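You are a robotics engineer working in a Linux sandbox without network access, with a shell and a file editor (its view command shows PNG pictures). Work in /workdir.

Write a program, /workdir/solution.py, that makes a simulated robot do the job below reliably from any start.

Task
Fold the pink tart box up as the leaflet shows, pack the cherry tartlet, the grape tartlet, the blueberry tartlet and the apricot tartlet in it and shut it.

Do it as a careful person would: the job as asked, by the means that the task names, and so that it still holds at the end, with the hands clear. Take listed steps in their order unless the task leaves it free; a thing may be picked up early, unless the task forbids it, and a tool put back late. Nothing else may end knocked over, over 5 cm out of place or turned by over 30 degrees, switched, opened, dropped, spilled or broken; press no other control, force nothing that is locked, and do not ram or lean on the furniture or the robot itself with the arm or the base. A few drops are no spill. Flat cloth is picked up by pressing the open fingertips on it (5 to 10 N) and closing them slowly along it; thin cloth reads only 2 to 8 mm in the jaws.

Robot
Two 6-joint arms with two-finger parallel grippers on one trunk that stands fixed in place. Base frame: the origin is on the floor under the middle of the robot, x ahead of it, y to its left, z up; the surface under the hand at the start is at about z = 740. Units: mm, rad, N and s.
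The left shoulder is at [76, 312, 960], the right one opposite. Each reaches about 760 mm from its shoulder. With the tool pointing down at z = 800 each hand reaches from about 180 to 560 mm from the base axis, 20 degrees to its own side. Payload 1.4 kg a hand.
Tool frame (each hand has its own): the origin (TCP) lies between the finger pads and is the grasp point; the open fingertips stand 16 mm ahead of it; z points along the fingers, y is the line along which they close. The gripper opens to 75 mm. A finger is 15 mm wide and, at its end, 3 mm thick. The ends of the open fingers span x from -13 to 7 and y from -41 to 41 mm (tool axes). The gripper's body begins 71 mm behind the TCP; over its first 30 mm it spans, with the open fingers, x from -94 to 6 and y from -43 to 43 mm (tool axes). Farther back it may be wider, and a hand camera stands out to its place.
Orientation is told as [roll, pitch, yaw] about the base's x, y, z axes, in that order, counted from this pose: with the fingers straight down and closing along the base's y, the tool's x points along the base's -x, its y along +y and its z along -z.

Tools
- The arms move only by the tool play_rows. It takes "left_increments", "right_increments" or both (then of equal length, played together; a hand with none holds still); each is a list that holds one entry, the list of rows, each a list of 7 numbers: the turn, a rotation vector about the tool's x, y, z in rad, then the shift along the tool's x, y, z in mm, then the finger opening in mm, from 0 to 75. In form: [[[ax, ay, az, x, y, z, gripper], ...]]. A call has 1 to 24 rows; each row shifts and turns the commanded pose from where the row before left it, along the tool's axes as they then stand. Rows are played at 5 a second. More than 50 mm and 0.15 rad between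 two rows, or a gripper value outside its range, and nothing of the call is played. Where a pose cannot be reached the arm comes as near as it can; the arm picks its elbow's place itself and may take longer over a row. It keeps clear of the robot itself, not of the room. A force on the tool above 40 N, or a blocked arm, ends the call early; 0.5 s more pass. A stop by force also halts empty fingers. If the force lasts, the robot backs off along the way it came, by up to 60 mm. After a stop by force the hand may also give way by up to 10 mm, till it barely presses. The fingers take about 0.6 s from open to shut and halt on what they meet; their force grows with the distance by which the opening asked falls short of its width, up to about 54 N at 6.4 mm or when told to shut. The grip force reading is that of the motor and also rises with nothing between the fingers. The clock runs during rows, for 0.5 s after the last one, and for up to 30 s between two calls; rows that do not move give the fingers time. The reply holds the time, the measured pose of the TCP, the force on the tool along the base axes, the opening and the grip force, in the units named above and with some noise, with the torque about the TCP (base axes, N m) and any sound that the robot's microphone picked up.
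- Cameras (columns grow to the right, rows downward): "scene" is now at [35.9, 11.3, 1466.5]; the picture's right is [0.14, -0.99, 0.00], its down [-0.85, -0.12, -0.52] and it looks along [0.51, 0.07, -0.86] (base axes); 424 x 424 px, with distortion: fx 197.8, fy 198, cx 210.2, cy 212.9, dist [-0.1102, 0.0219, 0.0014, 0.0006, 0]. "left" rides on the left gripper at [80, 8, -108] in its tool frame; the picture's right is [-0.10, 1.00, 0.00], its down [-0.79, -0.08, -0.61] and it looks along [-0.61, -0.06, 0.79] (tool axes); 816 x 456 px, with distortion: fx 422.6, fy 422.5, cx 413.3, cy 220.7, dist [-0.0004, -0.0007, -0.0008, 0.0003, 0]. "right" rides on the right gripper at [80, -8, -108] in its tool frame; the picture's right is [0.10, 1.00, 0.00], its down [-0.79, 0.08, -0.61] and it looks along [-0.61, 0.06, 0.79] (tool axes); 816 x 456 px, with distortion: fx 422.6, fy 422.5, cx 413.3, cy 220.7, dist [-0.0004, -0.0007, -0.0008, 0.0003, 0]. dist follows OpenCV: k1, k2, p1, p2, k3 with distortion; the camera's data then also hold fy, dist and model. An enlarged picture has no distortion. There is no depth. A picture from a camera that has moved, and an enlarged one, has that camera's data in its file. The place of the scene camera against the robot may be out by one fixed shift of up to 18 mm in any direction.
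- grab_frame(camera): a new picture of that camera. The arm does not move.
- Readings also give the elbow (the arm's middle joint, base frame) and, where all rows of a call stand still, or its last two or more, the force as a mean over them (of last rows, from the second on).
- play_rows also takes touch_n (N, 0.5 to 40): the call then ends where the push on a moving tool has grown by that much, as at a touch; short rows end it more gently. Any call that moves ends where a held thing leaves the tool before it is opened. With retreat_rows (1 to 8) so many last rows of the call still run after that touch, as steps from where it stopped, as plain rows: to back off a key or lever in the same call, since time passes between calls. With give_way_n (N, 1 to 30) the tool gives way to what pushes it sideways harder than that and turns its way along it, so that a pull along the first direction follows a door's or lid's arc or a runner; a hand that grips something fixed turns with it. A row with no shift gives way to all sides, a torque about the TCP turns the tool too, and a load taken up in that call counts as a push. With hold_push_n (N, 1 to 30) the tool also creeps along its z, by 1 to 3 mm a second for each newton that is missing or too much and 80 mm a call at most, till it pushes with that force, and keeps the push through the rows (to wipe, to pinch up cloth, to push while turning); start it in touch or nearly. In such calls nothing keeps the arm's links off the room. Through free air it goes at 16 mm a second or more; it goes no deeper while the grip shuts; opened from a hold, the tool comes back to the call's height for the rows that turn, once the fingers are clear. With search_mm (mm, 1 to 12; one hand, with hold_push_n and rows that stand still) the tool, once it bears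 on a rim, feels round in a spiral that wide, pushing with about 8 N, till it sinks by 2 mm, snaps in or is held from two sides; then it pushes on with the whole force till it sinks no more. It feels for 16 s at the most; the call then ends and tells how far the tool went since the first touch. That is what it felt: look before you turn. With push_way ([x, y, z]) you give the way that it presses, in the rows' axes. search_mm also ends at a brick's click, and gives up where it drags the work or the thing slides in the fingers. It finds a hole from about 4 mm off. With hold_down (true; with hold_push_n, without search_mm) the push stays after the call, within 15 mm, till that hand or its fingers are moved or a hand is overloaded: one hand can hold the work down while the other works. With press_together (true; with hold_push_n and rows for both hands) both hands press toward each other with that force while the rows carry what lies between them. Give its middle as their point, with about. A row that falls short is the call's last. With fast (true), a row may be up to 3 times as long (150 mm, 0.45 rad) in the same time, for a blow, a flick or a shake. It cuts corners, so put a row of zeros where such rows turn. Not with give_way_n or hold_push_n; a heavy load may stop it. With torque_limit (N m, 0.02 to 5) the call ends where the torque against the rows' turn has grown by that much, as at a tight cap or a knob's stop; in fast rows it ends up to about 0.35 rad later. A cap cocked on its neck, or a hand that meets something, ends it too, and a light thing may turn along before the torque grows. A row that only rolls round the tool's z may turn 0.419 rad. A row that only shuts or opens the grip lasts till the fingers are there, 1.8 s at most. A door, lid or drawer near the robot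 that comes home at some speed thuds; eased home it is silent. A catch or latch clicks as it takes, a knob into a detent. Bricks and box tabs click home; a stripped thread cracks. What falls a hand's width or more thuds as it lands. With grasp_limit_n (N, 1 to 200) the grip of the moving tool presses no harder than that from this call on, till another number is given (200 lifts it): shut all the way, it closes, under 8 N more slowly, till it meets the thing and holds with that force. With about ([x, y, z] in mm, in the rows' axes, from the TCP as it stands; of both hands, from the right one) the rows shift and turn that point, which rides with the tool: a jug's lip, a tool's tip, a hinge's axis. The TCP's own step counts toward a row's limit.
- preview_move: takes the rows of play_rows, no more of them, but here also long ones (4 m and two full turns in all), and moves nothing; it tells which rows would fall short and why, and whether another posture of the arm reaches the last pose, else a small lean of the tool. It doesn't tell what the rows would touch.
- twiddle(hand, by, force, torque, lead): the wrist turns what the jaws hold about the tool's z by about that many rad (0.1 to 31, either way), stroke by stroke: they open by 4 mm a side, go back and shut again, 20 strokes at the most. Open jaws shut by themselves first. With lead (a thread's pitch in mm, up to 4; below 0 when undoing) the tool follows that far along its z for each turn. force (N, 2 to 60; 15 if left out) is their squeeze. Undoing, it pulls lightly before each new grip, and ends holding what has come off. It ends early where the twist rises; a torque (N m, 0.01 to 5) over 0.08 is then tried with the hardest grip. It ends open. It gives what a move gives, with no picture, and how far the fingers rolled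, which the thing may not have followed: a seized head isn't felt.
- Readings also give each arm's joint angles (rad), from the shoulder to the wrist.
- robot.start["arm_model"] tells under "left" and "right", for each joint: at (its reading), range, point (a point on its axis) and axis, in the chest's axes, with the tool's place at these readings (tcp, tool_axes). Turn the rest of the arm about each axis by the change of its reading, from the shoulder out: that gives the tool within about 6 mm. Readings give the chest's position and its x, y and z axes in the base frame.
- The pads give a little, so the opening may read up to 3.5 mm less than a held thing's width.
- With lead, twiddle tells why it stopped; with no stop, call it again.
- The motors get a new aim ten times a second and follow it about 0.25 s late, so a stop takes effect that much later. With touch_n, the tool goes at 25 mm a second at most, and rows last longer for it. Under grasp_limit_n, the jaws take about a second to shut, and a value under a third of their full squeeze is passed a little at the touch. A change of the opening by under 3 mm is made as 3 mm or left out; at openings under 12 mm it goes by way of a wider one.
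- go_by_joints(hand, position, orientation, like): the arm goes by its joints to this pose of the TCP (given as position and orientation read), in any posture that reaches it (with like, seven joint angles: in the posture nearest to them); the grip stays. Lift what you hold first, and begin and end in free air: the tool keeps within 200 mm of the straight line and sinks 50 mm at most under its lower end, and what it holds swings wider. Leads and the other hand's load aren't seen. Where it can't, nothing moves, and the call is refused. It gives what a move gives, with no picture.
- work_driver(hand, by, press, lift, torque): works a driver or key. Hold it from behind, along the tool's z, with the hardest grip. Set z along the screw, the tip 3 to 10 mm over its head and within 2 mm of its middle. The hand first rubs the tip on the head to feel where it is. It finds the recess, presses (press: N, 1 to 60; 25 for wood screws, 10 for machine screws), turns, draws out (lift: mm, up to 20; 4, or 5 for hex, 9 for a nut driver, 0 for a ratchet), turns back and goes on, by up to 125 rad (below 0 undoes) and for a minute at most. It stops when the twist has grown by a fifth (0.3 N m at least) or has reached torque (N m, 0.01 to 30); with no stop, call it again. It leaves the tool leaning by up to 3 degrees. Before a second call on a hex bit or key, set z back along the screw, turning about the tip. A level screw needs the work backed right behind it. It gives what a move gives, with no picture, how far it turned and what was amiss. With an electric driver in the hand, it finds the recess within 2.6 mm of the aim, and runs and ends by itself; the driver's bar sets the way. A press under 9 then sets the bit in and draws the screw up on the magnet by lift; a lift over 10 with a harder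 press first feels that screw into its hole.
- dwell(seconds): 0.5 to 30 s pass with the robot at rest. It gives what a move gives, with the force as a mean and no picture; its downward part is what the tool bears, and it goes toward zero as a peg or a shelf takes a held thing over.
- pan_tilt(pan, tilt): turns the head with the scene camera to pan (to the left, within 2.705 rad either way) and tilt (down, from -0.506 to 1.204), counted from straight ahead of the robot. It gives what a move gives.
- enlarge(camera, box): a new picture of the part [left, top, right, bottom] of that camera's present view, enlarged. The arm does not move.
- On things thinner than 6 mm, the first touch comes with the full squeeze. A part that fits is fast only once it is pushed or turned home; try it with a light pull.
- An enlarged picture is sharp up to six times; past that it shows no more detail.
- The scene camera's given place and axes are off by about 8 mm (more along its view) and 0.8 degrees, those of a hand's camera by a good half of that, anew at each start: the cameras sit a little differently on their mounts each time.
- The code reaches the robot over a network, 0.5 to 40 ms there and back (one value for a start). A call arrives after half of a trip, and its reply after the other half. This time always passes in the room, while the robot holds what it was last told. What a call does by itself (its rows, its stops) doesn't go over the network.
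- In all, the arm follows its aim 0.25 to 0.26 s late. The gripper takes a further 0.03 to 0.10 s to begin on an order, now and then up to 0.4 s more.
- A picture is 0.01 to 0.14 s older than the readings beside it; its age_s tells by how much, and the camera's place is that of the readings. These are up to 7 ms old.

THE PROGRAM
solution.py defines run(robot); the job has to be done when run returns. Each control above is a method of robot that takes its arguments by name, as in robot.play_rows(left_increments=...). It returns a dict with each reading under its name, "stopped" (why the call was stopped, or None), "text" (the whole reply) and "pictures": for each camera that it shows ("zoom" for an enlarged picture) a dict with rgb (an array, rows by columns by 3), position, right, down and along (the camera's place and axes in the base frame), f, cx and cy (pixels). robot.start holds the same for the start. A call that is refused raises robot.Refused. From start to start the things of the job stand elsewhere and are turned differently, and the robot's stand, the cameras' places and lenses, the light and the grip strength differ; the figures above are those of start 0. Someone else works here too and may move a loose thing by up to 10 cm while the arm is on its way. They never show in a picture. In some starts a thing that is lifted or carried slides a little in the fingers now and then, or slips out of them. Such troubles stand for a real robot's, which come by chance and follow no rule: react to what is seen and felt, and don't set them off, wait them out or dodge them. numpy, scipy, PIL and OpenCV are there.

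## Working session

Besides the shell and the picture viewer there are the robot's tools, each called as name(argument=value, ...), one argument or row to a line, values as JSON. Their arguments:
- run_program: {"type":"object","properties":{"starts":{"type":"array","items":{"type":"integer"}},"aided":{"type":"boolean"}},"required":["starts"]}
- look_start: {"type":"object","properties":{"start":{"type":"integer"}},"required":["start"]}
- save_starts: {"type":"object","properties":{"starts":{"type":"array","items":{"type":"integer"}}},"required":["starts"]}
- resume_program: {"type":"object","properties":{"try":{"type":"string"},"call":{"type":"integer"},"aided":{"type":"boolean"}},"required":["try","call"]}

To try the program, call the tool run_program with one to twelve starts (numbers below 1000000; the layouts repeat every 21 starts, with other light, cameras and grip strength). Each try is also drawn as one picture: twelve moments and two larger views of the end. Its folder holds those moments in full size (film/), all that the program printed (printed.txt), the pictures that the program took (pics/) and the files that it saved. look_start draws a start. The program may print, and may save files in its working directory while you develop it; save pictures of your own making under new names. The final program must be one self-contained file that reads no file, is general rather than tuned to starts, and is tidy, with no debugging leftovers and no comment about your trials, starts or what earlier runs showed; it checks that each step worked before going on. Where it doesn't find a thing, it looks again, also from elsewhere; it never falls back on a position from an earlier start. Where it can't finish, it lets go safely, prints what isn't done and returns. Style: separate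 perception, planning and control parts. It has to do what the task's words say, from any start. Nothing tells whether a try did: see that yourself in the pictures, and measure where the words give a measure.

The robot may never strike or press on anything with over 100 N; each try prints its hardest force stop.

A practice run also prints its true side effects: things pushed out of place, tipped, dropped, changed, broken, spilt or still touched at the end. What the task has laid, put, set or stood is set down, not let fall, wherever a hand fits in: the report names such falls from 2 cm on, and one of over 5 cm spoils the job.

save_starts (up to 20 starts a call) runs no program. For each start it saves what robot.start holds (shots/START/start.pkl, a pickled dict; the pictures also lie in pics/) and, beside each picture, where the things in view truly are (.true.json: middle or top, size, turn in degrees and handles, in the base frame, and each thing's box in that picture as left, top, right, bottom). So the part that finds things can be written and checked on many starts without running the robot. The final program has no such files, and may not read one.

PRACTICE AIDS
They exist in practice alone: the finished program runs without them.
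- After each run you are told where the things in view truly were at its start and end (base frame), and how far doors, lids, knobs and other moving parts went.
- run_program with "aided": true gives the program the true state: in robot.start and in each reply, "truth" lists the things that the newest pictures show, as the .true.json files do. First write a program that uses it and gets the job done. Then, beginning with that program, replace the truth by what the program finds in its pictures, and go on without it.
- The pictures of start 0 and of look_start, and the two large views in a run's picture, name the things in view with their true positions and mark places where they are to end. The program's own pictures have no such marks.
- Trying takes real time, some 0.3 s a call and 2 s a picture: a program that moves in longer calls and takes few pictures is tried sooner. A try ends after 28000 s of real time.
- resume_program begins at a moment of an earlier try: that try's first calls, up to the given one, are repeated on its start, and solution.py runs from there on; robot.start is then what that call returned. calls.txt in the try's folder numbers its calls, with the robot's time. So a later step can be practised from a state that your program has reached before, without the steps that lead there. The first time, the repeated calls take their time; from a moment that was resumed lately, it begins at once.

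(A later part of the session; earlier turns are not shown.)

```bash
cd /workdir && cat src/b_perception.py
```

```text
# ======================================================================================
# Perception
# ======================================================================================

def scan(*ranges):
    """Every combination of angles from some ranges.  Each range is (creases that bend alike, from, to)."""
    step = 0.035 if len(ranges) == 1 else 0.07
    choices = itertools.product(*(np.arange(low, high, step) for _, low, high in ranges))
    return [{crease: angle for (creases, _, _), angle in zip(ranges, choice) for crease in creases} for choice in choices]


class Camera:
    """A picture with its lens.  The pose's axes are right, down and along."""

    def __init__(self, picture):
        self.rgb = np.asarray(picture["rgb"])
        self.focal = vec(picture["f"], picture.get("fy") or picture["f"])
        self.centre = vec(picture["cx"], picture["cy"])
        dist = picture.get("dist")
        self.dist = np.zeros(5) if dist is None else vec(*dist)
        self.given = pose(axes(picture["along"], picture["right"]), picture["position"])
        self.pose = self.given

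    def project(self, points):
        local = (points - self.pose[:3, 3]) @ self.pose[:3, :3]
        depth = np.maximum(local[..., 2], 1.0)
        x, y = local[..., 0] / depth, local[..., 1] / depth
        k1, k2, p1, p2, k3 = self.dist
        r2 = np.minimum(x * x + y * y, 4.0)
        gain = 1 + r2 * (k1 + r2 * (k2 + r2 * k3))
        bent = np.stack([x * gain + 2 * p1 * x * y + p2 * (r2 + 2 * x * x),
                         y * gain + p1 * (r2 + 2 * y * y) + 2 * p2 * x * y], -1)
        return bent * self.focal + self.centre

    def slopes(self, points):
        """Pixels per mm of each point's motion along x, y and z."""
        at = self.project(points)
        return np.stack([self.project(points + 0.1 * axis) - at for axis in np.eye(3)], -1) / 0.1

    def shows(self, pixels, border=3):
        height, width = self.rgb.shape[:2]
        return ((pixels > border) & (pixels < vec(width, height) - 1 - border)).all(-1)


def sample(image, pixels, order=1):
    return map_coordinates(image, [pixels[..., 1], pixels[..., 0]], order=order, mode="nearest")


def image_normals(slopes, tangents, outward):
    along = unit(np.einsum("nij,nj->ni", slopes, tangents))
    normals = along[:, ::-1] * [1, -1]
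    return normals * np.sign((normals * np.einsum("nij,nj->ni", slopes, outward)).sum(1))[:, None]


def find_drops(image, pixels, normals, reach, blocked=None):
    """Along each normal, within its reach: where the image falls most steeply, and by how much."""
    steps = np.arange(-np.ceil(reach.max()) - 1.5, np.ceil(reach.max()) + 1.6, 0.5)
    lines = pixels[:, None] + normals[:, None] * steps[:, None]
    beside = 1.5 * normals[:, None, ::-1] * [1, -1]
    profile = (sample(image, lines - beside) + sample(image, lines) + sample(image, lines + beside)) / 3
    drops, steps = profile[:, :-4] - profile[:, 4:], steps[2:-2]
    if blocked is not None:
        drops = drops * (1 - sample(blocked, lines[:, 2:-2], 0))
    before, peaks, after, steps = drops[:, :-2], drops[:, 1:-1], drops[:, 2:], steps[1:-1]
    peaks = peaks * (peaks >= np.maximum(before, after)) * (np.abs(steps) <= reach[:, None])
    best = np.arange(len(peaks)), (peaks * (1 - 0.5 * (steps / (reach[:, None] + 0.5)) ** 2)).argmax(1)
    shift = 0.5 * (before[best] - after[best]) / np.minimum(before[best] - 2 * peaks[best] + after[best], -1e-6)
    return steps[best[1]] + 0.5 * np.clip(shift, -1, 1), peaks[best]


def points_along(a, b, spacing, inset=1.5):
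    length = np.linalg.norm(b - a)
    count = int((length - 2 * inset) / spacing + 0.6)
    shares = (inset + (np.arange(count) + 0.5) / max(count, 1) * (length - 2 * inset)) / length
    return a + shares[:, None] * (b - a)


def make_edge_points():
    """Points on the blank's cut edges and creases: place, direction, panel, edge, kind."""
    edges = []
    for number, panel in enumerate(PANELS.values()):
        edges += [(number, a, b, False) for a, b in panel.cuts]
        if panel.parent:
            ends = [panel.pivot[:2] + panel.axis[:2] * ((end - panel.pivot[:2]) @ panel.axis[:2]) for end in panel.outline[[0, -1]]]
            edges.append((number, *ends, True))
    rows = np.array([(*point, CARD / 2, *unit(b - a), 0, number, edge, crease)
                     for edge, (number, a, b, crease) in enumerate(edges) for point in points_along(a, b, 5.0)])
    return rows[:, :3], rows[:, 3:6], rows[:, 6].astype(int), rows[:, 7].astype(int), rows[:, 8] > 0


def make_bounds():
    """The planes that enclose each panel: outward normal, distance, and whether the card is pink there."""
    bounds = []
    for panel in PANELS.values():
        planes = [(0, 0, -1, 0, 1), (0, 0, 1, CARD, 1)]
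        middles = np.array([(a + b) / 2 for a, b in panel.cuts]).reshape(-1, 2)
        planes += [(*normal, 0, limit, not (np.abs(middles @ normal - limit) < 0.5).any()) for normal, limit in zip(panel.normals, panel.limits)]
        bounds.append(planes + planes[:1] * (10 - len(planes)))
    bounds = np.array(bounds, np.float32)
    return bounds[..., :3], bounds[..., 3], bounds[..., 4] > 0


EDGE_AT, EDGE_ALONG, EDGE_PANEL, EDGE_ID, EDGE_IS_CREASE = make_edge_points()
BOUND_NORMAL, BOUND_LIMIT, BOUND_IS_PINK = make_bounds()
MOVED_BY = np.array([[hinge in lineage(name) for hinge in HINGES] for name in PANELS])


def moved_by(creases):
    """Which panels these creases move."""
    return MOVED_BY[:, [HINGES.index(crease) for crease in creases]].any(1)


def first_hits(placed, eye, points):
    """Along the sight lines to points: the panel met first, how far before the point, and whether it is pink there."""
    normals = np.einsum("pij,pbj->pbi", placed[:, :3, :3], BOUND_NORMAL).astype(np.float32)
    room = (BOUND_LIMIT - np.einsum("pbi,pi->pb", normals, eye - placed[:, :3, 3])).astype(np.float32)[..., None]
    rates = normals @ unit(points - eye).T.astype(np.float32) + np.float32(1e-9)
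    entries = np.where(rates < 0, room / rates, 0)
    entry = entries.max(1)
    entry[(entry > np.where(rates > 0, room / rates, np.inf).min(1)) | (entry <= 0)] = np.inf
    panel, line = entry.argmin(0), np.arange(len(points))
    pink = BOUND_IS_PINK[panel, entries[panel, :, line].argmax(1)] & np.isfinite(entry[panel, line])
    return panel, np.linalg.norm(points - eye, axis=1) - entry[panel, line], pink


def visible_edges(poses, camera, wanted):
    """Of the wanted edge points, those at which pink meets something else: index, place, direction, and the way out of the pink."""
    placed, eye = np.array(list(poses.values())), camera.pose[:3, 3]
    index, side = np.repeat(np.flatnonzero(wanted), 2), np.tile([[1.0], [-1.0]], (wanted.sum(), 1))
    frames, crease = placed[EDGE_PANEL[index]], EDGE_IS_CREASE[index, None]
    points = np.einsum("nij,nj->ni", frames[:, :3, :3], EDGE_AT[index]) + frames[:, :3, 3]
    along = np.einsum("nij,nj->ni", frames[:, :3, :3], EDGE_ALONG[index])
    across = unit(cross(along, points - eye))
    points += side * CARD / 2 * np.where(crease, across, frames[:, :3, 2])
    depth = (points - eye) @ camera.pose[:3, 2]
    shown = camera.shows(camera.project(points)) & (depth > 30)
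    index, points, along, across, crease, depth = (values[shown] for values in (index, points, along, across, crease, depth))
    wide = np.maximum(1.6 * depth[:, None] / camera.focal[0], np.where(crease, 1.8, 1.0))
    near = np.where(crease, wide, 0.3)
    panel, before, pink = (values.reshape(4, -1) for values in
                           first_hits(placed, eye, np.vstack([points + way * across for way in (-wide, -near, near, wide)])))
    hidden = (before > np.where(crease.T, 6, 2.5)) & (panel != EDGE_PANEL[index])
    usable = (pink[0] == pink[1]) & (pink[1] != pink[2]) & (pink[2] == pink[3]) & ~hidden[1:3].any(0)
    return index[usable], points[usable], along[usable], (across * np.where(pink[0], 1, -1)[:, None])[usable]


def outlines(poses, names=PANELS):
    """The corners of each panel."""
    return [apply(poses[name], [(*corner, z) for corner in PANELS[name].outline for z in (0, CARD)]) for name in names]


def finger_edges(opening):
    """Points, directions and outward normals of the fingers' outline as their own camera sees it."""
    pieces = [((6.5, 2.36, 13.3), (6.5, 6.37, -9.3), 8, EY), ((6.5, 6.97, -12.3), (6.5, 23.56, -52), 10, EY),
              ((6.5, 0.9, 14.26), (6.5, 2.1, 14.26), 3, EZ)]
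    if opening > 50:
        pieces += [((-8.68, 0, 12.26), (-19.25, 0, 0.1), 5, -EY), ((-20.25, 0, -1.9), (-42.23, 0, -35), 8, -EY)]
    rows = [np.r_[(point + EY * opening / 2) * side, np.subtract(b, a) * side, outward * side]
            for side in (vec(1, 1, 1), vec(1, -1, 1)) for a, b, count, outward in pieces
            for point in np.linspace(a, b, count)]
    return np.split(np.array(rows), 3, axis=1)


UNCLIPPED = np.float32(np.arange(256) + 30 * np.exp((np.arange(256) - 255) / 10))


def glare(rgb):
    """Where the picture is overexposed, from 0 to 1."""
    return np.clip((rgb.min(2) - np.float32(243)) / 10, 0, 1)


def pinkness(rgb):
    """An image in which the card's faces are bright, and its cut edges, the table and the robot are dark."""
    return cv2.GaussianBlur(UNCLIPPED[rgb] @ np.float32([1, -2, 1]) + 30 * glare(rgb), (0, 0), 0.8)


def card_odds(rgb, blocked):
    """From -1 where the colour speaks against card to 1 where it speaks for it; 0 where it cannot be told."""
    image, lit = pinkness(rgb), rgb[..., 0] > min(110, np.median(rgb[..., 0]) - 1)
    faintest = np.clip(np.percentile(image[lit], 25) + 22, 20, 38)
    return np.clip((image - faintest) / 12, -1, 1) * (1 - 0.97 * glare(rgb)) * (1 - blocked)


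def robot_shapes(tool, joints, opening):
    """Convex pieces that enclose one arm, as (corners, padding)."""
    def block(xs, ys, zs):
        return apply(tool, [(x, y, z) for x in xs for y in ys for z in zs])

    shapes = [(block((-94, 6), (-48, 48), (-101, -60)), 3), (apply(tool, [(-44, 0, -95), (-44, 0, -175)]), 35),
              (apply(tool, [(-20, 0, -125), (80, 0, -120)]), 14), (apply(tool, [(80, 0, -110)]), 24),
              (joints[4:6], 50), (joints[3:5], 55), (joints[2:4], 50), (joints[1:3], 55)]
    for s in (1, -1):
        finger = [(7, 0, 15), (-8, 0, 15), (7, 3, 15), (-8, 3, 15), (7, 0, -62), (7, 27, -62), (-70, 0, -62), (-70, 27, -62)]
        shapes.append((apply(tool, (finger + EY * opening / 2) * [1, s, 1]), 2))
    return shapes


BALL = np.vstack([np.eye(3), -np.eye(3), unit(np.indices((2, 2, 2)).reshape(3, -1).T - 0.5)])


def paint_shapes(camera, shapes):
    mask = np.zeros(camera.rgb.shape[:2], np.uint8)
    for corners, padding in shapes:
        cloud = (corners[:, None] + padding * BALL).reshape(-1, 3) if padding else corners
        depth = (cloud - camera.pose[:3, 3]) @ camera.pose[:3, 2]
        if (depth > 15).sum() >= 3:
            pixels = np.clip(camera.project(cloud[depth > 15]), -8000, 8000).astype(np.int32)
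            cv2.fillConvexPoly(mask, cv2.convexHull(pixels), 1)
    return mask


def top_pixels(camera, corner, size, scale, height=TABLE):
    """Where a level grid lies in the picture: its rows run along x from the corner, its columns along y."""
    grid = np.indices((size[0] // scale, size[1] // scale)).transpose(1, 2, 0) * scale + corner
    return camera.project(np.dstack([grid, np.full(grid.shape[:2], height)])).astype(np.float32)


def top_view(camera, pixels):
    return cv2.remap(camera.rgb, pixels[..., 0], pixels[..., 1], cv2.INTER_LINEAR).astype(np.float32)


def find_box(camera, blocked, near, angles, yaws):
    """Place and turn of the box on the table, and how well a pink patch there has its shape (up to 1).

    The shape is the one that the box would show near a place, with its creases at these angles.
    """
    corner, scale, half, eye = vec(-250, -1000), 4, 95, camera.pose[:3, 3]
    pixels = top_pixels(camera, corner, (1300, 2000), scale)
    view = (sample(card_odds(camera.rgb, blocked), pixels) * camera.shows(pixels)).astype(np.float32)
    found = []
    for yaw in yaws:
        shape = np.zeros((2 * half + 1, 2 * half + 1), np.float32)
        for corners in outlines(fold(pose(turn(EZ * yaw), (*near, TABLE)), angles)):
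            shadow = eye + (corners - eye) * (TABLE - eye[2]) / (corners[:, 2:] - eye[2])
            cv2.fillConvexPoly(shape, cv2.convexHull(np.round((shadow[:, :2] - near) / scale + half).astype(np.int32)[:, ::-1]), 1)
        ring = cv2.dilate(shape, np.ones((13, 13))) - shape
        _, score, _, (column, row) = cv2.minMaxLoc(cv2.matchTemplate(view, shape / shape.sum() - ring / ring.sum(), cv2.TM_CCORR))
        found.append((score / 2, *(corner + scale * (vec(row, column) + half)), yaw))
    score, *place = max(found)
    return place, score


OUTLINE_DEPTH = 4.0
FILLINGS = vec((0.82, 0.16, 0.0), (0.02, 0.82, -0.7), (0.18, -0.03, 0.08), (0.35, 0.95, -2.2))
FILLING_SPREADS = vec((0.17, 0.1, 0.25), (0.08, 0.13, 0.33), (0.1, 0.15, 0.25), (0.18, 0.22, 0.4))


def find_tartlets(camera, blocked, middle, span):
    """For each kind of tartlet that shows within a span of a place: where the middle of its rim is.

    A tartlet is a ring of crust; its kind is told by the redness, yellowness and roughness of what fills it.
    """
    scale, height, corner = 2, TABLE + BOARD + TART_HEIGHT - OUTLINE_DEPTH, middle[:2] - span
    pixels = top_pixels(camera, corner, (2 * span, 2 * span), scale, height)
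    red, green, blue = np.log(top_view(camera, pixels) + 12).transpose(2, 0, 1)
    shown = (camera.shows(pixels) & (sample(blocked, pixels, 0) == 0)).astype(np.float32)
    x, y = scale * (np.indices((37, 37)) - 18)
    radius, sector = np.hypot(x, y), np.floor(np.arctan2(y, x) / (np.pi / 4)) % 8

    def mean(image, where):
        return cv2.filter2D(image, -1, (where / where.sum()).astype(np.float32))

    crust = np.clip(red - blue, 0, 1.1)
    rims = np.array([mean(crust, (sector == k) & (abs(radius - 23.5) < 2.5)) for k in range(8)])
    around = np.array([mean(np.maximum(crust, 0.8 * (1 - shown)), (sector == k) & (abs(radius - 33) < 2.5)) for k in range(8)])
    roundness = np.sort(rims - around, 0)[3:6].mean(0) - np.maximum(0.7 - np.sort(rims, 0)[1], 0) - (mean(shown, radius < 24) < 0.8)
    roughness = np.abs(green - cv2.GaussianBlur(green, (0, 0), 2))
    filling, ring = (np.dstack([mean(red - green, where), mean(green - blue, where)]) for where in (radius < 15, abs(radius - 23.5) < 2.5))
    looks = np.dstack([filling, np.log(np.maximum(2 * mean(roughness, radius < 15), 0.07))])
    odd = np.array([np.linalg.norm((looks - usual) / spread, axis=2) for usual, spread in zip(FILLINGS, FILLING_SPREADS)])
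    scores = np.minimum(roundness, 0.2 + 0.3 * roundness) - 0.04 * odd - (odd > 4.5) - (np.linalg.norm(filling - ring, axis=2) < 0.1)
    found, grid = {}, corner + scale * np.indices(roundness.shape).transpose(1, 2, 0)
    while scores.max() > 0.04:
        kind, row, column = np.unravel_index(scores.argmax(), scores.shape)
< truncated lines 277-364 >
...ctions @ base[:3, :3].T

    def solve(self, hand, goal, near):
        """Joint readings at which the tool truly stands at a pose, and the miss."""
        base, offsets = self.arm_errors(hand, near)
        q, miss = self.chains[hand].solve(np.linalg.inv(base) @ goal, near + offsets)
        return q - self.arm_errors(hand, q - offsets)[1], miss

    def mount(self, hand):
        s = 1 if hand == "left" else -1
        error = self.get(hand, "mount")
        return pose(turn(error[3:]) @ axes((-0.609, -0.06 * s, 0.791), (-0.097 * s, 0.995, 0)), vec(80, 8 * s, -108) + error[:3])

    def place(self, camera, source, q=None):
        """Set a camera's pose to the believed one; return the filter's entries that move it, and their twists."""
        if source == "head":
            error = self.get("head")
            camera.pose = pose(position=error[:3]) @ turn_about(camera.given[:3, 3], error[3:]) @ camera.given
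            return self.part["head"], rigid_twists(camera.pose[:3, 3])
        tool, points, directions = self.links(source, q)
        camera.pose = tool @ self.mount(source)
        joints = hinge_twist(points, directions)
        return (np.concatenate([self.part[source, key] for key in ("joints", "wobble", "base", "mount")]),
                np.vstack([joints, joints, rigid_twists(points[0]), rigid_twists(camera.pose[:3, 3], tool[:3, :3])]))

    # ---- what has been done ----

    def reset(self, index, value, spread):
        self.x[index] = value
        self.cov[index, :] = self.cov[:, index] = 0
        self.cov[index, index] = np.square(spread)

    def expect(self, crease, angle, spread):
        self.reset(self.part["creases"][HINGES.index(crease)], angle, spread)

    def disturb(self, shift, twist, by=(0, 0, 0)):
        """Allow for what a hand may have done to the box, and to those raised panels that nothing holds."""
        index = self.part["box"][[0, 1, 5]]
        self.x[index] += by
        self.cov[index, index] += np.square([shift, shift, twist])
        held = HELD_BY_TABS if self.is_locked() else ()
        for index, (crease, angle) in zip(self.part["creases"], self.angles().items()):
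            self.cov[index, index] += 0.025 ** 2 * (abs(angle) > 0.1 and crease not in held)

    def arm_moved(self, hand, q):
        lasting = np.exp(-np.linalg.norm(q - self.seen_at[hand]) / WOBBLE_REACH) * 0.9
        index = self.part[hand, "wobble"]
        self.x[index] *= lasting
        self.cov[index, :] *= lasting
        self.cov[:, index] *= lasting
        self.cov[index, index] += (1 - lasting ** 2) * WOBBLE ** 2
        self.seen_at[hand] = q.copy()

    # ---- what is seen ----

    def update(self, measure, reaches):
        """Iterated, robust update.  measure(reach, cov) gives rows of (jacobian, miss, spread, weight)."""
        prior, information = self.x.copy(), np.linalg.inv(self.cov)
        total = information
        for reach in reaches:
            jacobian, miss, spread, weight = measure(reach)
            step = np.zeros_like(prior)
            for scale in (max(1.0, reach / 2), max(1.0, reach / 4), max(1.0, reach / 8)):
                left = (miss - jacobian @ step) / spread
                weights = weight / (spread * scale) ** 2 / (1 + (left / (1.5 * scale)) ** 2) ** 2
                total = information + jacobian.T @ (jacobian * weights[:, None])
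                step = np.linalg.solve(total, jacobian.T @ (weights * miss) - information @ (self.x - prior))
            self.x = self.x + step
        self.cov = np.linalg.inv(total)
        self.cov = (self.cov + self.cov.T) / 2
        return np.abs(miss - jacobian @ step) < 2.5 * spread

    def see_fingers(self, camera, hand, opening):
        """Find how the hand's camera sits from the outline of its own fingers."""
        darkness = -cv2.GaussianBlur(camera.rgb.astype(np.float32).mean(2), (0, 0), 0.7)
        points, along, outward = finger_edges(opening)

        def measure(reach):
            camera.pose = self.mount(hand)
            slopes = camera.slopes(points)
            normals = image_normals(slopes, along, outward)
            miss, drop = find_drops(darkness, camera.project(points), normals, np.full(len(points), reach))
            pull = np.einsum("ni,nij->nj", normals, slopes)
            jacobian = np.zeros((len(points), len(self.x)))
            jacobian[:, self.part[hand, "mount"]] = -np.hstack([pull, cross(points, pull)]) @ rigid_twists(camera.pose[:3, 3]).T
            return jacobian, miss, np.full(len(points), 0.5), 0.5 * (drop > 15)

        return self.update(measure, (35, 25, 15, 8, 4, 2, 2)).mean()

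    def edges_in_view(self, camera, poses, blocked, panels):
        """Of the chosen panels' edge points that the camera sees: index, place, pixel, normal, slopes and depth."""
        index, points, along, outward = visible_edges(poses, camera, panels[EDGE_PANEL])
        pixels = camera.project(points)
        keep = sample(blocked, pixels, 0) == 0
        slopes, depth = camera.slopes(points[keep]), (points[keep] - camera.pose[:3, 3]) @ camera.pose[:3, 2]
        return index[keep], points[keep], pixels[keep], image_normals(slopes, along[keep], outward[keep]), slopes, depth

    def align(self, camera, blocked, panels):
        """Move the box, by some 3 cm at most, to where the edges of these panels best part the pink from the rest."""
        _, points, _, outward = visible_edges(self.panels(), camera, panels[EDGE_PANEL])
        if len(points) < 10:
            return
        image, middle, few = pinkness(camera.rgb), points.mean(0), slice(None, None, len(points) // 120 + 1)
        shifts, found = 3.0 * (np.indices((21, 21, 1)).reshape(3, -1).T - (10, 10, 0)), []
        for twist in np.arange(-0.15, 0.151, 0.025):
            turned = turn_about(middle, EZ * twist)
            inner, outer = (camera.project(apply(turned, (points + way * outward)[few]) + shifts[:, None]) for way in (-2.5, 2.5))
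            gains = np.clip((sample(image, inner, 0) - sample(image, outer, 0)) / 18, 0, 1) - 0.3
            scores = (gains * camera.shows(inner) * (1 - sample(blocked, outer, 0))).sum(1) - 0.1 * np.linalg.norm(shifts, axis=1)
            found.append((scores.max() - 20 * abs(twist), twist, *(apply(turned, self.box()[:3, 3]) + shifts[scores.argmax()])))
        _, twist, *place = max(found)
        way = (place - self.box()[:3, 3])[:2]
        self.disturb(3 + 0.3 * np.linalg.norm(way), 0.02 + 0.3 * abs(twist), (*way, twist))

    def choose(self, camera, blocked, candidates):
        """Of several settings of some creases, the one whose area and edges the picture bears out best."""
        image, moved, scores = pinkness(camera.rgb), moved_by(candidates[0]), []
        names, poses, angles = np.array(list(PANELS)), self.panels(), self.angles()
        scale = np.linalg.norm(np.vstack(outlines(poses, names[moved])).mean(0) - camera.pose[:3, 3]) / camera.focal[0]
        odds = card_odds(camera.rgb, blocked | paint_shapes(camera, [(corners, 0) for corners in outlines(poses, names[~moved])]))
        for candidate in candidates:
            poses = fold(self.box(), {**angles, **candidate})
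            area = odds[paint_shapes(camera, [(corners, 0) for corners in outlines(poses, names[moved])]) > 0].sum() * scale ** 2
            index, _, pixels, normals, _, depth = self.edges_in_view(camera, poses, blocked, moved)
            drop = find_drops(image, pixels, normals, 0.8 + 0.9 * camera.focal[0] / depth, blocked)[1] if len(index) else depth
            surprise = sum(abs(angle - angles[crease]) for crease, angle in candidate.items())
            scores.append(area / 25 + (np.clip(drop / 18, 0, 1) - 0.4).sum() - 2 * surprise)
        self.last_scores = np.array(scores)
        return candidates[int(np.argmax(scores))]

    def see_box(self, camera, source, q, blocked, ignore=()):
        """Fit the box's edges in a picture.  Returns how many edge points fit, and how many are in view."""
        image = pinkness(camera.rgb)
        cap = np.ones(len(self.x))
        cap[self.part["creases"]] = np.minimum(0.08 / np.sqrt(np.diag(self.cov)[self.part["creases"]]), 1)
        doubt, last = self.cov * np.outer(cap, cap), {}

        def measure(reach):
            entries, twists = self.place(camera, source, q)
            poses = self.panels()
            index, points, pixels, normals, slopes, depth = self.edges_in_view(camera, poses, blocked, ~moved_by(ignore))
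            jacobian = np.zeros((len(index), len(self.x)))
            if len(index) == 0:
                last.update(index=index, found=np.zeros(0, bool), pixels=pixels, normals=pixels, miss=depth)
                return jacobian, depth, depth, depth
            pull = np.einsum("ni,nij->nj", normals, slopes)
            lines = np.hstack([pull, cross(points, pull)])
            creases = np.array([hinge_twist(apply(poses[name], PANELS[name].pivot), poses[name][:3, :3] @ PANELS[name].axis)
                                for name in HINGES])
            jacobian[:, entries] = -lines @ twists.T
            jacobian[:, self.part["box"]] = lines @ rigid_twists(poses["base"][:3, 3]).T
            jacobian[:, self.part["creases"]] = lines @ creases.T * MOVED_BY[EDGE_PANEL[index]]
            spread = np.hypot(0.4, np.where(EDGE_IS_CREASE[index], 0.6, 0.25) * camera.focal[0] / depth)
            unsure = np.sqrt(np.einsum("ni,ij,nj->n", jacobian, doubt, jacobian))
            miss, drop = find_drops(image, pixels, normals, np.minimum(3 * unsure + 3 * spread, reach + spread), blocked)
            found = drop > 6
            crowd = np.bincount(EDGE_ID[index], found)[EDGE_ID[index]]
            last.update(index=index, found=found, pixels=pixels, normals=normals, miss=miss)
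            return jacobian, miss, spread, found / (1 + crowd / 4)

        fits = self.update(measure, (70, 45, 30, 20, 12, 7, 4, 2, 2)) & last["found"]
        self.place(camera, source, q)
        self.last_fit = dict(last, fits=fits)
        return fits.sum(), len(fits)

    def explain(self, camera, source, q, blocked, scans, coarse):
        """Like see_box, but first each scan's best setting is taken for its creases, after a coarse search if asked for."""
        unknown = [crease for scan in scans for crease in scan[0]]
        self.place(camera, source, q)
        if coarse:
            self.align(camera, blocked, ~moved_by(unknown))
        if scans:
            doubt = self.cov.copy()
            self.see_box(camera, source, q, blocked, unknown)
            self.cov = doubt
        for scan in scans:
            for crease, angle in self.choose(camera, blocked, scan).items():
                self.expect(crease, angle, 0.25)
        return self.see_box(camera, source, q, blocked)


class Eyes:
    """Takes the pictures and keeps the tracker up to date with them."""

    def __init__(self, robot, arms, tracker):
        self.robot, self.arms, self.tracker = robot, arms, tracker
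        self.wide, self.carrying = None, False

    def turn_head(self, point):
        self.robot.pan_tilt(pan=float(np.arctan2(point[1], point[0])), tilt=1.05)

    def find_box(self):
        """Look for the box all over the table.  Returns whether it was found."""
        self.wide, tracker = Camera(self.robot.grab_frame(camera="scene")["pictures"]["scene"]), self.tracker
        tracker.place(self.wide, "head")
        yaws = np.radians(np.arange(-180, 180, 4))
        place, score = find_box(self.wide, self.robot_mask(self.wide, "head"), (400, -150), tracker.angles(), yaws)
        if score > 0.45:
            tracker.reset(tracker.part["box"][[0, 1, 5]], place, [15, 15, 0.05])
        return score > 0.45

    def zoom(self, point, radius):
        """The head's enlarged view of what lies within a radius of a point."""
        half = max(36, radius * self.wide.focal[0] / ((point - self.wide.pose[:3, 3]) @ self.wide.pose[:3, 2]))
        middle = np.clip(self.wide.project(point), half, len(self.wide.rgb) - 1 - half)
        box = [int(v) for v in (*(middle - half), *(middle + half))]
        camera = Camera(self.robot.enlarge(camera="scene", box=box)["pictures"]["zoom"])
        self.tracker.place(camera, "head")
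        return camera

    def hand_view(self, hand):
        camera = Camera(self.robot.grab_frame(camera=hand)["pictures"][hand])
        self.tracker.arm_moved(hand, self.arms[hand].q)
        self.tracker.place(camera, hand, self.arms[hand].q)
        return camera

    def robot_mask(self, camera, source):
        """Where the arms, and a tartlet that the left one carries, are in a picture."""
        shapes = [(apply(self.tracker.links("left", self.arms["left"].q)[0], [(0, 0, 8)]), 34)] if self.carrying else []
        for hand, arm in self.arms.items():
            own = robot_shapes(*self.tracker.links(hand, arm.q)[:2], arm.opening)
            shapes += own if hand != source else own[:1] + own[-2:]
        return paint_shapes(camera, shapes)

    def fit(self, camera, source, scans=()):
        """Update the box from a picture.  Each scan lists the possible settings of creases whose angles are open.

        Returns the share of the edges in view that fit; where that is too small, nothing is changed.
        """
        tracker, q = self.tracker, None if source == "head" else self.arms[source].q
        before, blocked, outcomes = (tracker.x, tracker.cov), self.robot_mask(camera, source), []
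        for coarse in (False, True):
            tracker.x, tracker.cov = (values.copy() for values in before)
            fitting, seen = tracker.explain(camera, source, q, blocked, scans, coarse)
            outcomes.append((2 * fitting - seen - 10 * coarse, fitting, seen, (tracker.x, tracker.cov)))
            if fitting >= 0.88 * seen:
                break
        _, fitting, seen, after = max(outcomes, key=lambda outcome: outcome[0])
        self.last_share = fitting / max(seen, 1), fitting, len(outcomes)
        tracker.x, tracker.cov = after if fitting > 0.5 * seen + 4 else before
        tracker.place(camera, source, q)
        return fitting / seen if seen >= 25 else float(source != "head")

    def look(self, hand, scans=()):
        return self.fit(self.hand_view(hand), hand, scans)

    def look_from_head(self, along, radius, scans=()):
        """Look at what lies within a radius of a point on the box's long axis."""
        return self.fit(self.zoom(apply(self.tracker.box(), (0, along, 20)), radius), "head", scans)

    def see_tartlets(self, source, middle, span, with_box=False):
        camera = self.zoom(middle, span) if source == "head" else self.hand_view(source)
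        if with_box:
            self.fit(camera, source)
        return find_tartlets(camera, self.robot_mask(camera, source), middle, span)

    def check_mount(self, hand):
        camera = self.hand_view(hand)
        self.tracker.see_fingers(camera, hand, self.arms[hand].opening)
        self.tracker.place(camera, hand, self.arms[hand].q)
        return self.fit(camera, hand)
```

```bash
cd /workdir && sed -n 274,368p src/b_perception.py; cat tmp/feat.py; cat dev/tarts.py dev/headtarts.py dev/handtarts.py dev/looks.py
```

```text
    found, grid = {}, corner + scale * np.indices(roundness.shape).transpose(1, 2, 0)
    while scores.max() > 0.04:
        kind, row, column = np.unravel_index(scores.argmax(), scores.shape)
        place, share = fit_tartlet(camera, blocked, vec(*grid[row, column], height))
        if share > 0.55:
            found[TARTLETS[kind]], scores[kind] = place + EZ * OUTLINE_DEPTH, -1
        scores[:, np.linalg.norm(grid - grid[row, column], axis=2) < (45 if share > 0.55 else 12)] = -1
    return found


def fit_tartlet(camera, blocked, guess):
    """The middle of a tartlet's rim from its outline, and the share of that outline that fits.

    The outline's radius may be a little off, too; a filling that is more orange than the crust counts as crust.
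    """
    angles = np.linspace(0, 2 * np.pi, 90, endpoint=False)
    outward = np.c_[np.cos(angles), np.sin(angles), 0 * angles]
    rgb = camera.rgb.astype(np.float32)
    image = cv2.GaussianBlur(100 * np.log((rgb[..., 0] + 40) / (rgb[..., 2] + 40)), (0, 0), 1.0)
    image = np.minimum(image, np.median(sample(image, camera.project(guess + 24 * outward))) + 8)
    change, doubt, share = np.zeros(4), vec(10, 10, 6, 0.35), 0.0
    for reach in (12, 9, 6, 4, 3, 3):
        points = guess + change[:3] + (TART_RADIUS + change[3]) * outward
        pixels = camera.project(points)
        wall_shows = (unit(camera.pose[:3, 3] - points) * (outward - TART_TAPER * EZ)).sum(1) > 0
        seen = camera.shows(pixels) & (sample(blocked, pixels, 0) == 0) & ~wall_shows
        if seen.sum() < 15:
            return guess, 0.0
        slopes = camera.slopes(points[seen])
        normals = image_normals(slopes, cross(EZ, outward[seen]), outward[seen])
        pull = np.einsum("ni,nij->nj", normals, slopes)
        size = np.linalg.norm(pull, axis=1)
        miss, drop = find_drops(image, pixels[seen], normals, reach * np.linalg.norm(pull[:, :2], axis=1), blocked)
        pull, miss, step = np.c_[pull, (pull * outward[seen]).sum(1)] / size[:, None], miss / size, np.zeros(4)
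        for _ in range(4):
            weights = (drop > 6) * 0.5 / (1 + ((miss - pull @ step) / max(2, reach / 2)) ** 2) ** 2
            step = np.linalg.solve(np.diag(doubt ** -2.0) + pull.T @ (pull * weights[:, None]), pull.T @ (weights * miss) - change / doubt ** 2)
        change, share = change + step, ((drop > 6) & (np.abs(miss - pull @ step) < 1.6)).mean()
    return guess + change[:3], share


WOBBLE = vec(0.0015, 0.0015, 0.002, 0.003, 0.003, 0.003)
WOBBLE_REACH = 0.8


class Tracker:
    """Kalman filter over the arms' and cameras' errors and the box's place and crease angles."""

    def __init__(self, chains):
        self.chains = chains
        spreads = {"head": [12] * 3 + [0.012] * 3, "box": [20, 20, 0.1, 0.0005, 0.0005, 0.05], "creases": [0.002] * len(HINGES)}
        for hand in HANDS:
            spreads.update({(hand, "joints"): [0.03] * 6, (hand, "wobble"): WOBBLE,
                            (hand, "base"): [8, 8, 5, 0.015, 0.015, 0.002], (hand, "mount"): [4] * 3 + [0.007] * 3})
        ends = np.cumsum([len(spread) for spread in spreads.values()])
        self.part = {key: np.arange(end - len(spread), end) for (key, spread), end in zip(spreads.items(), ends)}
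        self.cov = np.diag(np.concatenate(list(spreads.values())) ** 2)
        self.x = np.zeros(len(self.cov))
        self.x[self.part["box"][2]] = TABLE
        self.seen_at = {hand: np.zeros(6) for hand in HANDS}

    def get(self, *key):
        return self.x[self.part[key if len(key) > 1 else key[0]]]

    # ---- what is believed ----

    def box(self):
        values = self.get("box")
        return pose(turn(EZ * values[5]) @ turn([*values[3:5], 0]), values[:3])

    def angles(self):
        return dict(zip(HINGES, self.get("creases")))

    def panels(self):
        return fold(self.box(), self.angles())

    def is_locked(self):
        """Whether the tabs hold the front wall: without them it springs back from upright."""
        return self.angles()["front"] > 1.35

    def arm_errors(self, hand, q):
        """The arm's true base pose, and what to add to its joint readings near posture q."""
        base = self.get(hand, "base")
        lasting = np.exp(-np.linalg.norm(q - self.seen_at[hand]) / WOBBLE_REACH)
        return (pose(position=base[:3]) @ turn_about(self.chains[hand].points[0], base[3:]),
                self.get(hand, "joints") + lasting * self.get(hand, "wobble"))

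    def links(self, hand, q):
        base, offsets = self.arm_errors(hand, q)
        tool, points, directions = self.chains[hand].links(q + offsets)
        return base @ tool, apply(base, points), directions @ base[:3, :3].T

    def solve(self, hand, goal, near):
        """Joint readings at which the tool truly stands at a pose, and the miss."""
        base, offsets = self.arm_errors(hand, near)
exec(open('/workdir/dev/looks.py').read())
import random,multiprocessing as mp
cv2.setNumThreads(1)
rows=pickle.load(open('tmp/idx.pkl','rb')); random.seed(1)
good=[r[0] for r in rows if re.search('/08[056]_',r[0]) and r[2]<0.12 and int(r[0][-8:-4])>15]
files=random.sample(good,int(sys.argv[1]))
hot=[r[0] for r in rows if r[2]>0.42]; hot=[f for f in hot if '112' in f]+random.sample([f for f in hot if '112' not in f],40)
old=pinkness
def mk(k,lo,ex,br=0.0):
    def p(rgb):
        red,green,blue=np.float32(rgb).transpose(2,0,1)
        red=np.maximum(red,green*(1+k*np.clip((red-lo)/(253-lo),0,1)))
        if ex: blue=UNCLIPPED[rgb[...,2]]
        return cv2.GaussianBlur(red-2*green+blue+br*np.maximum(green-200,0),(0,0),0.8)
    return p
V={'old':old,'k25':mk(.25,240,0),'k25x':mk(.25,240,1),'k3x':mk(.32,240,1),'k25xb':mk(.25,240,1,0.4)}
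if len(sys.argv)>2: V={k:V[k] for k in sys.argv[2].split(',')}
G=[(1,1,1),(1.4,1.4,1.25),(1.65,1.6,1.45),(1.4,1.45,1.6)]
def run1(f,v,g):
    global pinkness
    pinkness=V.get(v,old)
    d,cam,T,E=load(f); cam.rgb=np.clip(cam.rgb*np.float32(g),0,255).astype(np.uint8)
    r=E.fit(cam,d['source'],d['scans']); rel=np.linalg.inv(T.box())@cam.pose
    K=[k for s in d['scans'] for k in s[0]]
    return r,rel[:3,3],{k:T.angles()[k] for k in K},d['truth']
def job(f):
    ref=run1(f,'old',G[0]); o={}
    for v in V:
        for g in (G if f in files else G[:1]):
            r=ref if (v,g)==('old',G[0]) else run1(f,v,g)
            o[v,g]=(r[0],np.linalg.norm(r[1]-ref[1]),any(abs(np.degrees(a)-r[3][k])>7 for k,a in r[2].items() if k not in('rim','inner')))
    return o
with mp.Pool(2) as P: R=P.map(job,files+hot,4)
for name,S,GG in (('sim',R[:len(files)],G),('hot',R[len(files):],G[:1])):
    for g in GG:
        for v in V:
            a=np.array([o[v,g] for o in S],float)
            print(name,g,v.ljust(6),'share %.3f  <.7: %d <.55: %d  moved>4: %d med %.1f  scanbad %d'%(a[:,0].mean(),(a[:,0]<.7).sum(),(a[:,0]<.55).sum(),(a[:,1]>4).sum(),np.median(a[:,1]),a[:,2].sum()))
print('112',*[ '%s %s'%(v,np.round([o[v,G[0]][0] for o,f in zip(R[len(files):],hot) if '112' in f],2)) for v in V],sep='\n')
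import json,glob,pickle,runpy,numpy as np,cv2
G=runpy.run_path('/workdir/solution.py'); globals().update(G); del print
np.set_printoptions(precision=2,suppress=True,linewidth=200)
def load(s):
    st=pickle.load(open(f'/workdir/shots/{s}/start.pkl','rb')); T={}
    for f in glob.glob(f'/workdir/shots/{s}/pics/*.true.json'):
        d=json.load(open(f))
        for t in (d if isinstance(d,list) else d.get('things',d.get('truth'))): T[t['name']]=t
    return st,{n.split()[0]:np.array(t['centre'],float) for n,t in T.items() if 'tartlet' in n}
import pickle,glob,numpy as np,sys
src=''.join(open(f).read() for f in sorted(glob.glob('/workdir/src/[a-z]_*.py'))); exec(src)
ims=[]
for f in sorted(glob.glob('runs/079_*/zooms.pkl')):
    Z,truth=pickle.load(open(f,'rb')); print(f.split('/')[1],Z[0][2]['rgb'].shape)
    for c,r,d,mask in Z:
        cam=Camera.__new__(Camera); cam.__dict__.update(d)
        F=find_tartlets(cam,mask,vec(*c),r)
        inside=[k[0] for k in TARTLETS if np.abs(vec(*truth[k+' tartlet']['centre'][:2])-c).max()<r-30]
        print('  ',c,r,''.join(inside).ljust(4),*(f"{k[0]}{(p-truth[k+' tartlet']['centre']-9*EZ).round().astype(int)}" for k,p in F.items()))
    ims.append(cv2.resize(Z[0][2]['rgb'],(424,424))[...,::-1])
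cv2.imwrite('tmp/a.png',np.vstack([np.hstack(ims[:4]),np.hstack(ims[4:])]))
import pickle,glob,numpy as np,sys,json,os,re
from PIL import Image
src=''.join(open(f).read() for f in sorted(glob.glob('/workdir/src/[a-z]_*.py'))); exec(src)
if not os.path.exists('tmp/handtarts.pkl'):
    S=[]
    for run in sorted(glob.glob('runs/07[5-8]_*')):
        if not os.path.exists(run+'/out.txt'): continue
        o=open(run+'/out.txt').read(); m=re.search(r'== CP (\d+) t=\d+ raise the back wall',o)
        if not m or not os.path.exists(run+'/log.pkl'): continue
        s=pickle.load(open(f'{run}/cp{m.group(1)}.pkl','rb')); L=pickle.load(open(run+'/log.pkl','rb'))
        if L and len(L)<s['n']: continue
        chains={h:Chain.__new__(Chain) for h in HANDS}
        for h in HANDS: chains[h].__dict__.update(s['chains'][h])
        T=Tracker(chains); T.__dict__.update(s['T'])
        pics=sorted(glob.glob(run+'/pics/*_left.png'),key=lambda f:int(f.split('/')[-1].split('_')[0]))[1:]
        grabs=[n for n,(c,k,r) in enumerate(L,1) if c=='grab_frame' and k['camera']=='left']
        if len(pics)!=len(grabs): print('skip',run,len(pics),len(grabs)); continue
        seen=set(); truth=dict(s['truth'])
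        for n,f in zip(grabs,pics):
            if f'tarts#{n}' not in o: continue
            r=next(L[i][2] for i in range(n-1,0,-1) if 'left_position' in L[i][2])
            q=chains['left'].solve(pose(Rotation.from_euler('xyz',r['left_orientation']).as_matrix()@POINTING_DOWN,r['left_position']),vec(*r['left_joint angles'])[Chain.USED])[0]
            for i in range(s['n'],n): truth.update({t['name']:t for t in L[i][2].get('truth') or []})
            key=tuple((q*15).round())+tuple(round(truth[k+' tartlet']['centre'][1]/20) for k in TARTLETS)
            if key in seen: continue
            seen.add(key)
            cam=Camera(dict(json.load(open(f[:-4]+'.json')),rgb=np.array(Image.open(f).convert('RGB')))); T.place(cam,'left',q)
            own=robot_shapes(*T.links('left',q)[:2],r['left_opening']); mask=paint_shapes(cam,own[:1]+own[-2:])
            S.append((f,dict(cam.__dict__),mask,{k:vec(*truth[k+' tartlet']['centre'])+9*EZ for k in TARTLETS}))
    pickle.dump(S,open('tmp/handtarts.pkl','wb'))
S=pickle.load(open('tmp/handtarts.pkl','rb')); err={k:[] for k in TARTLETS}; missed=0
for f,d,mask,truth in S:
    cam=Camera.__new__(Camera); cam.__dict__.update(d)
    F=find_tartlets(cam,mask,vec(420,100),400)
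    for k,p in truth.items():
        px=cam.project(p+26*np.array([[1,0,0],[-1,0,0],[0,1,0],[0,-1,0]])); vis=(cam.shows(px)&(sample(mask,px,0)==0)).all()
        if k in F:
            e=F[k]-p
            if np.abs(e).max()>14 and '-v' in sys.argv or np.abs(e).max()>30: print(f,k,e.round(),p)
            if np.abs(e).max()<30: err[k].append((*e,np.linalg.norm(p-cam.pose[:3,3]),p[2]))
        elif vis and p[1]>20: missed+=1; print('missed',f,k)
for k,e in err.items():
    e=np.array(e)
    for nm,m in (('near',(e[:,3]<215)&(e[:,4]>768)),('far',(e[:,3]>=215)&(e[:,4]>768)),('box',e[:,4]<768)): print(k,nm,m.sum(),'z mean %.1f sd %.1f min %.0f max %.0f'%(e[m,2].mean(),e[m,2].std(),e[m,2].min(),e[m,2].max()),'xy rms %.1f'%np.sqrt((e[m,:2]**2).sum(1).mean()))
print(len(S),'pictures, missed',missed)
"""offline access to the saved looks"""
import sys,runpy,pickle,glob,time,numpy as np,cv2,re
src=''.join(open(f).read() for f in sorted(glob.glob('/workdir/src/[a-z]_*.py')))
exec(compile(src,'src','exec'))
np.set_printoptions(precision=2,suppress=True,linewidth=200)
class A: pass
def load(f):
    d=pickle.load(open(f,'rb')); cam=Camera.__new__(Camera); cam.__dict__.update(d['cam']); cam.rgb=cv2.imdecode(cam.rgb,1)
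    ch={}; arms={}
    for h in HANDS:
        ch[h]=Chain.__new__(Chain); ch[h].__dict__.update(d['chains'][h]); arms[h]=A(); arms[h].__dict__.update(d['arms'][h])
    T=Tracker(ch); T.__dict__.update(d['T']); E=Eyes(None,arms,T); s=d['source']
    T.place(cam,s,None if s=='head' else arms[s].q)
    return d,cam,T,E
def sheet(ims,cols,sc,out='a'):
    o=[]
    for t,im in ims:
        w,h=int(816*sc),int(456*sc); k=min(w/im.shape[1],h/im.shape[0]); im=cv2.resize(im,None,fx=k,fy=k,interpolation=cv2.INTER_AREA)
        p=np.zeros((h,w,3),np.uint8); p[:im.shape[0],:im.shape[1]]=(im if im.ndim==3 else im[...,None])[:h,:w]
        cv2.putText(p,t,(3,12),0,0.42,(255,255,0),1); o.append(p)
    while len(o)%cols: o.append(o[0]*0)
    cv2.imwrite(f'/workdir/tmp/{out}.png',np.vstack([np.hstack(o[i:i+cols]) for i in range(0,len(o),cols)])[...,::-1])
```

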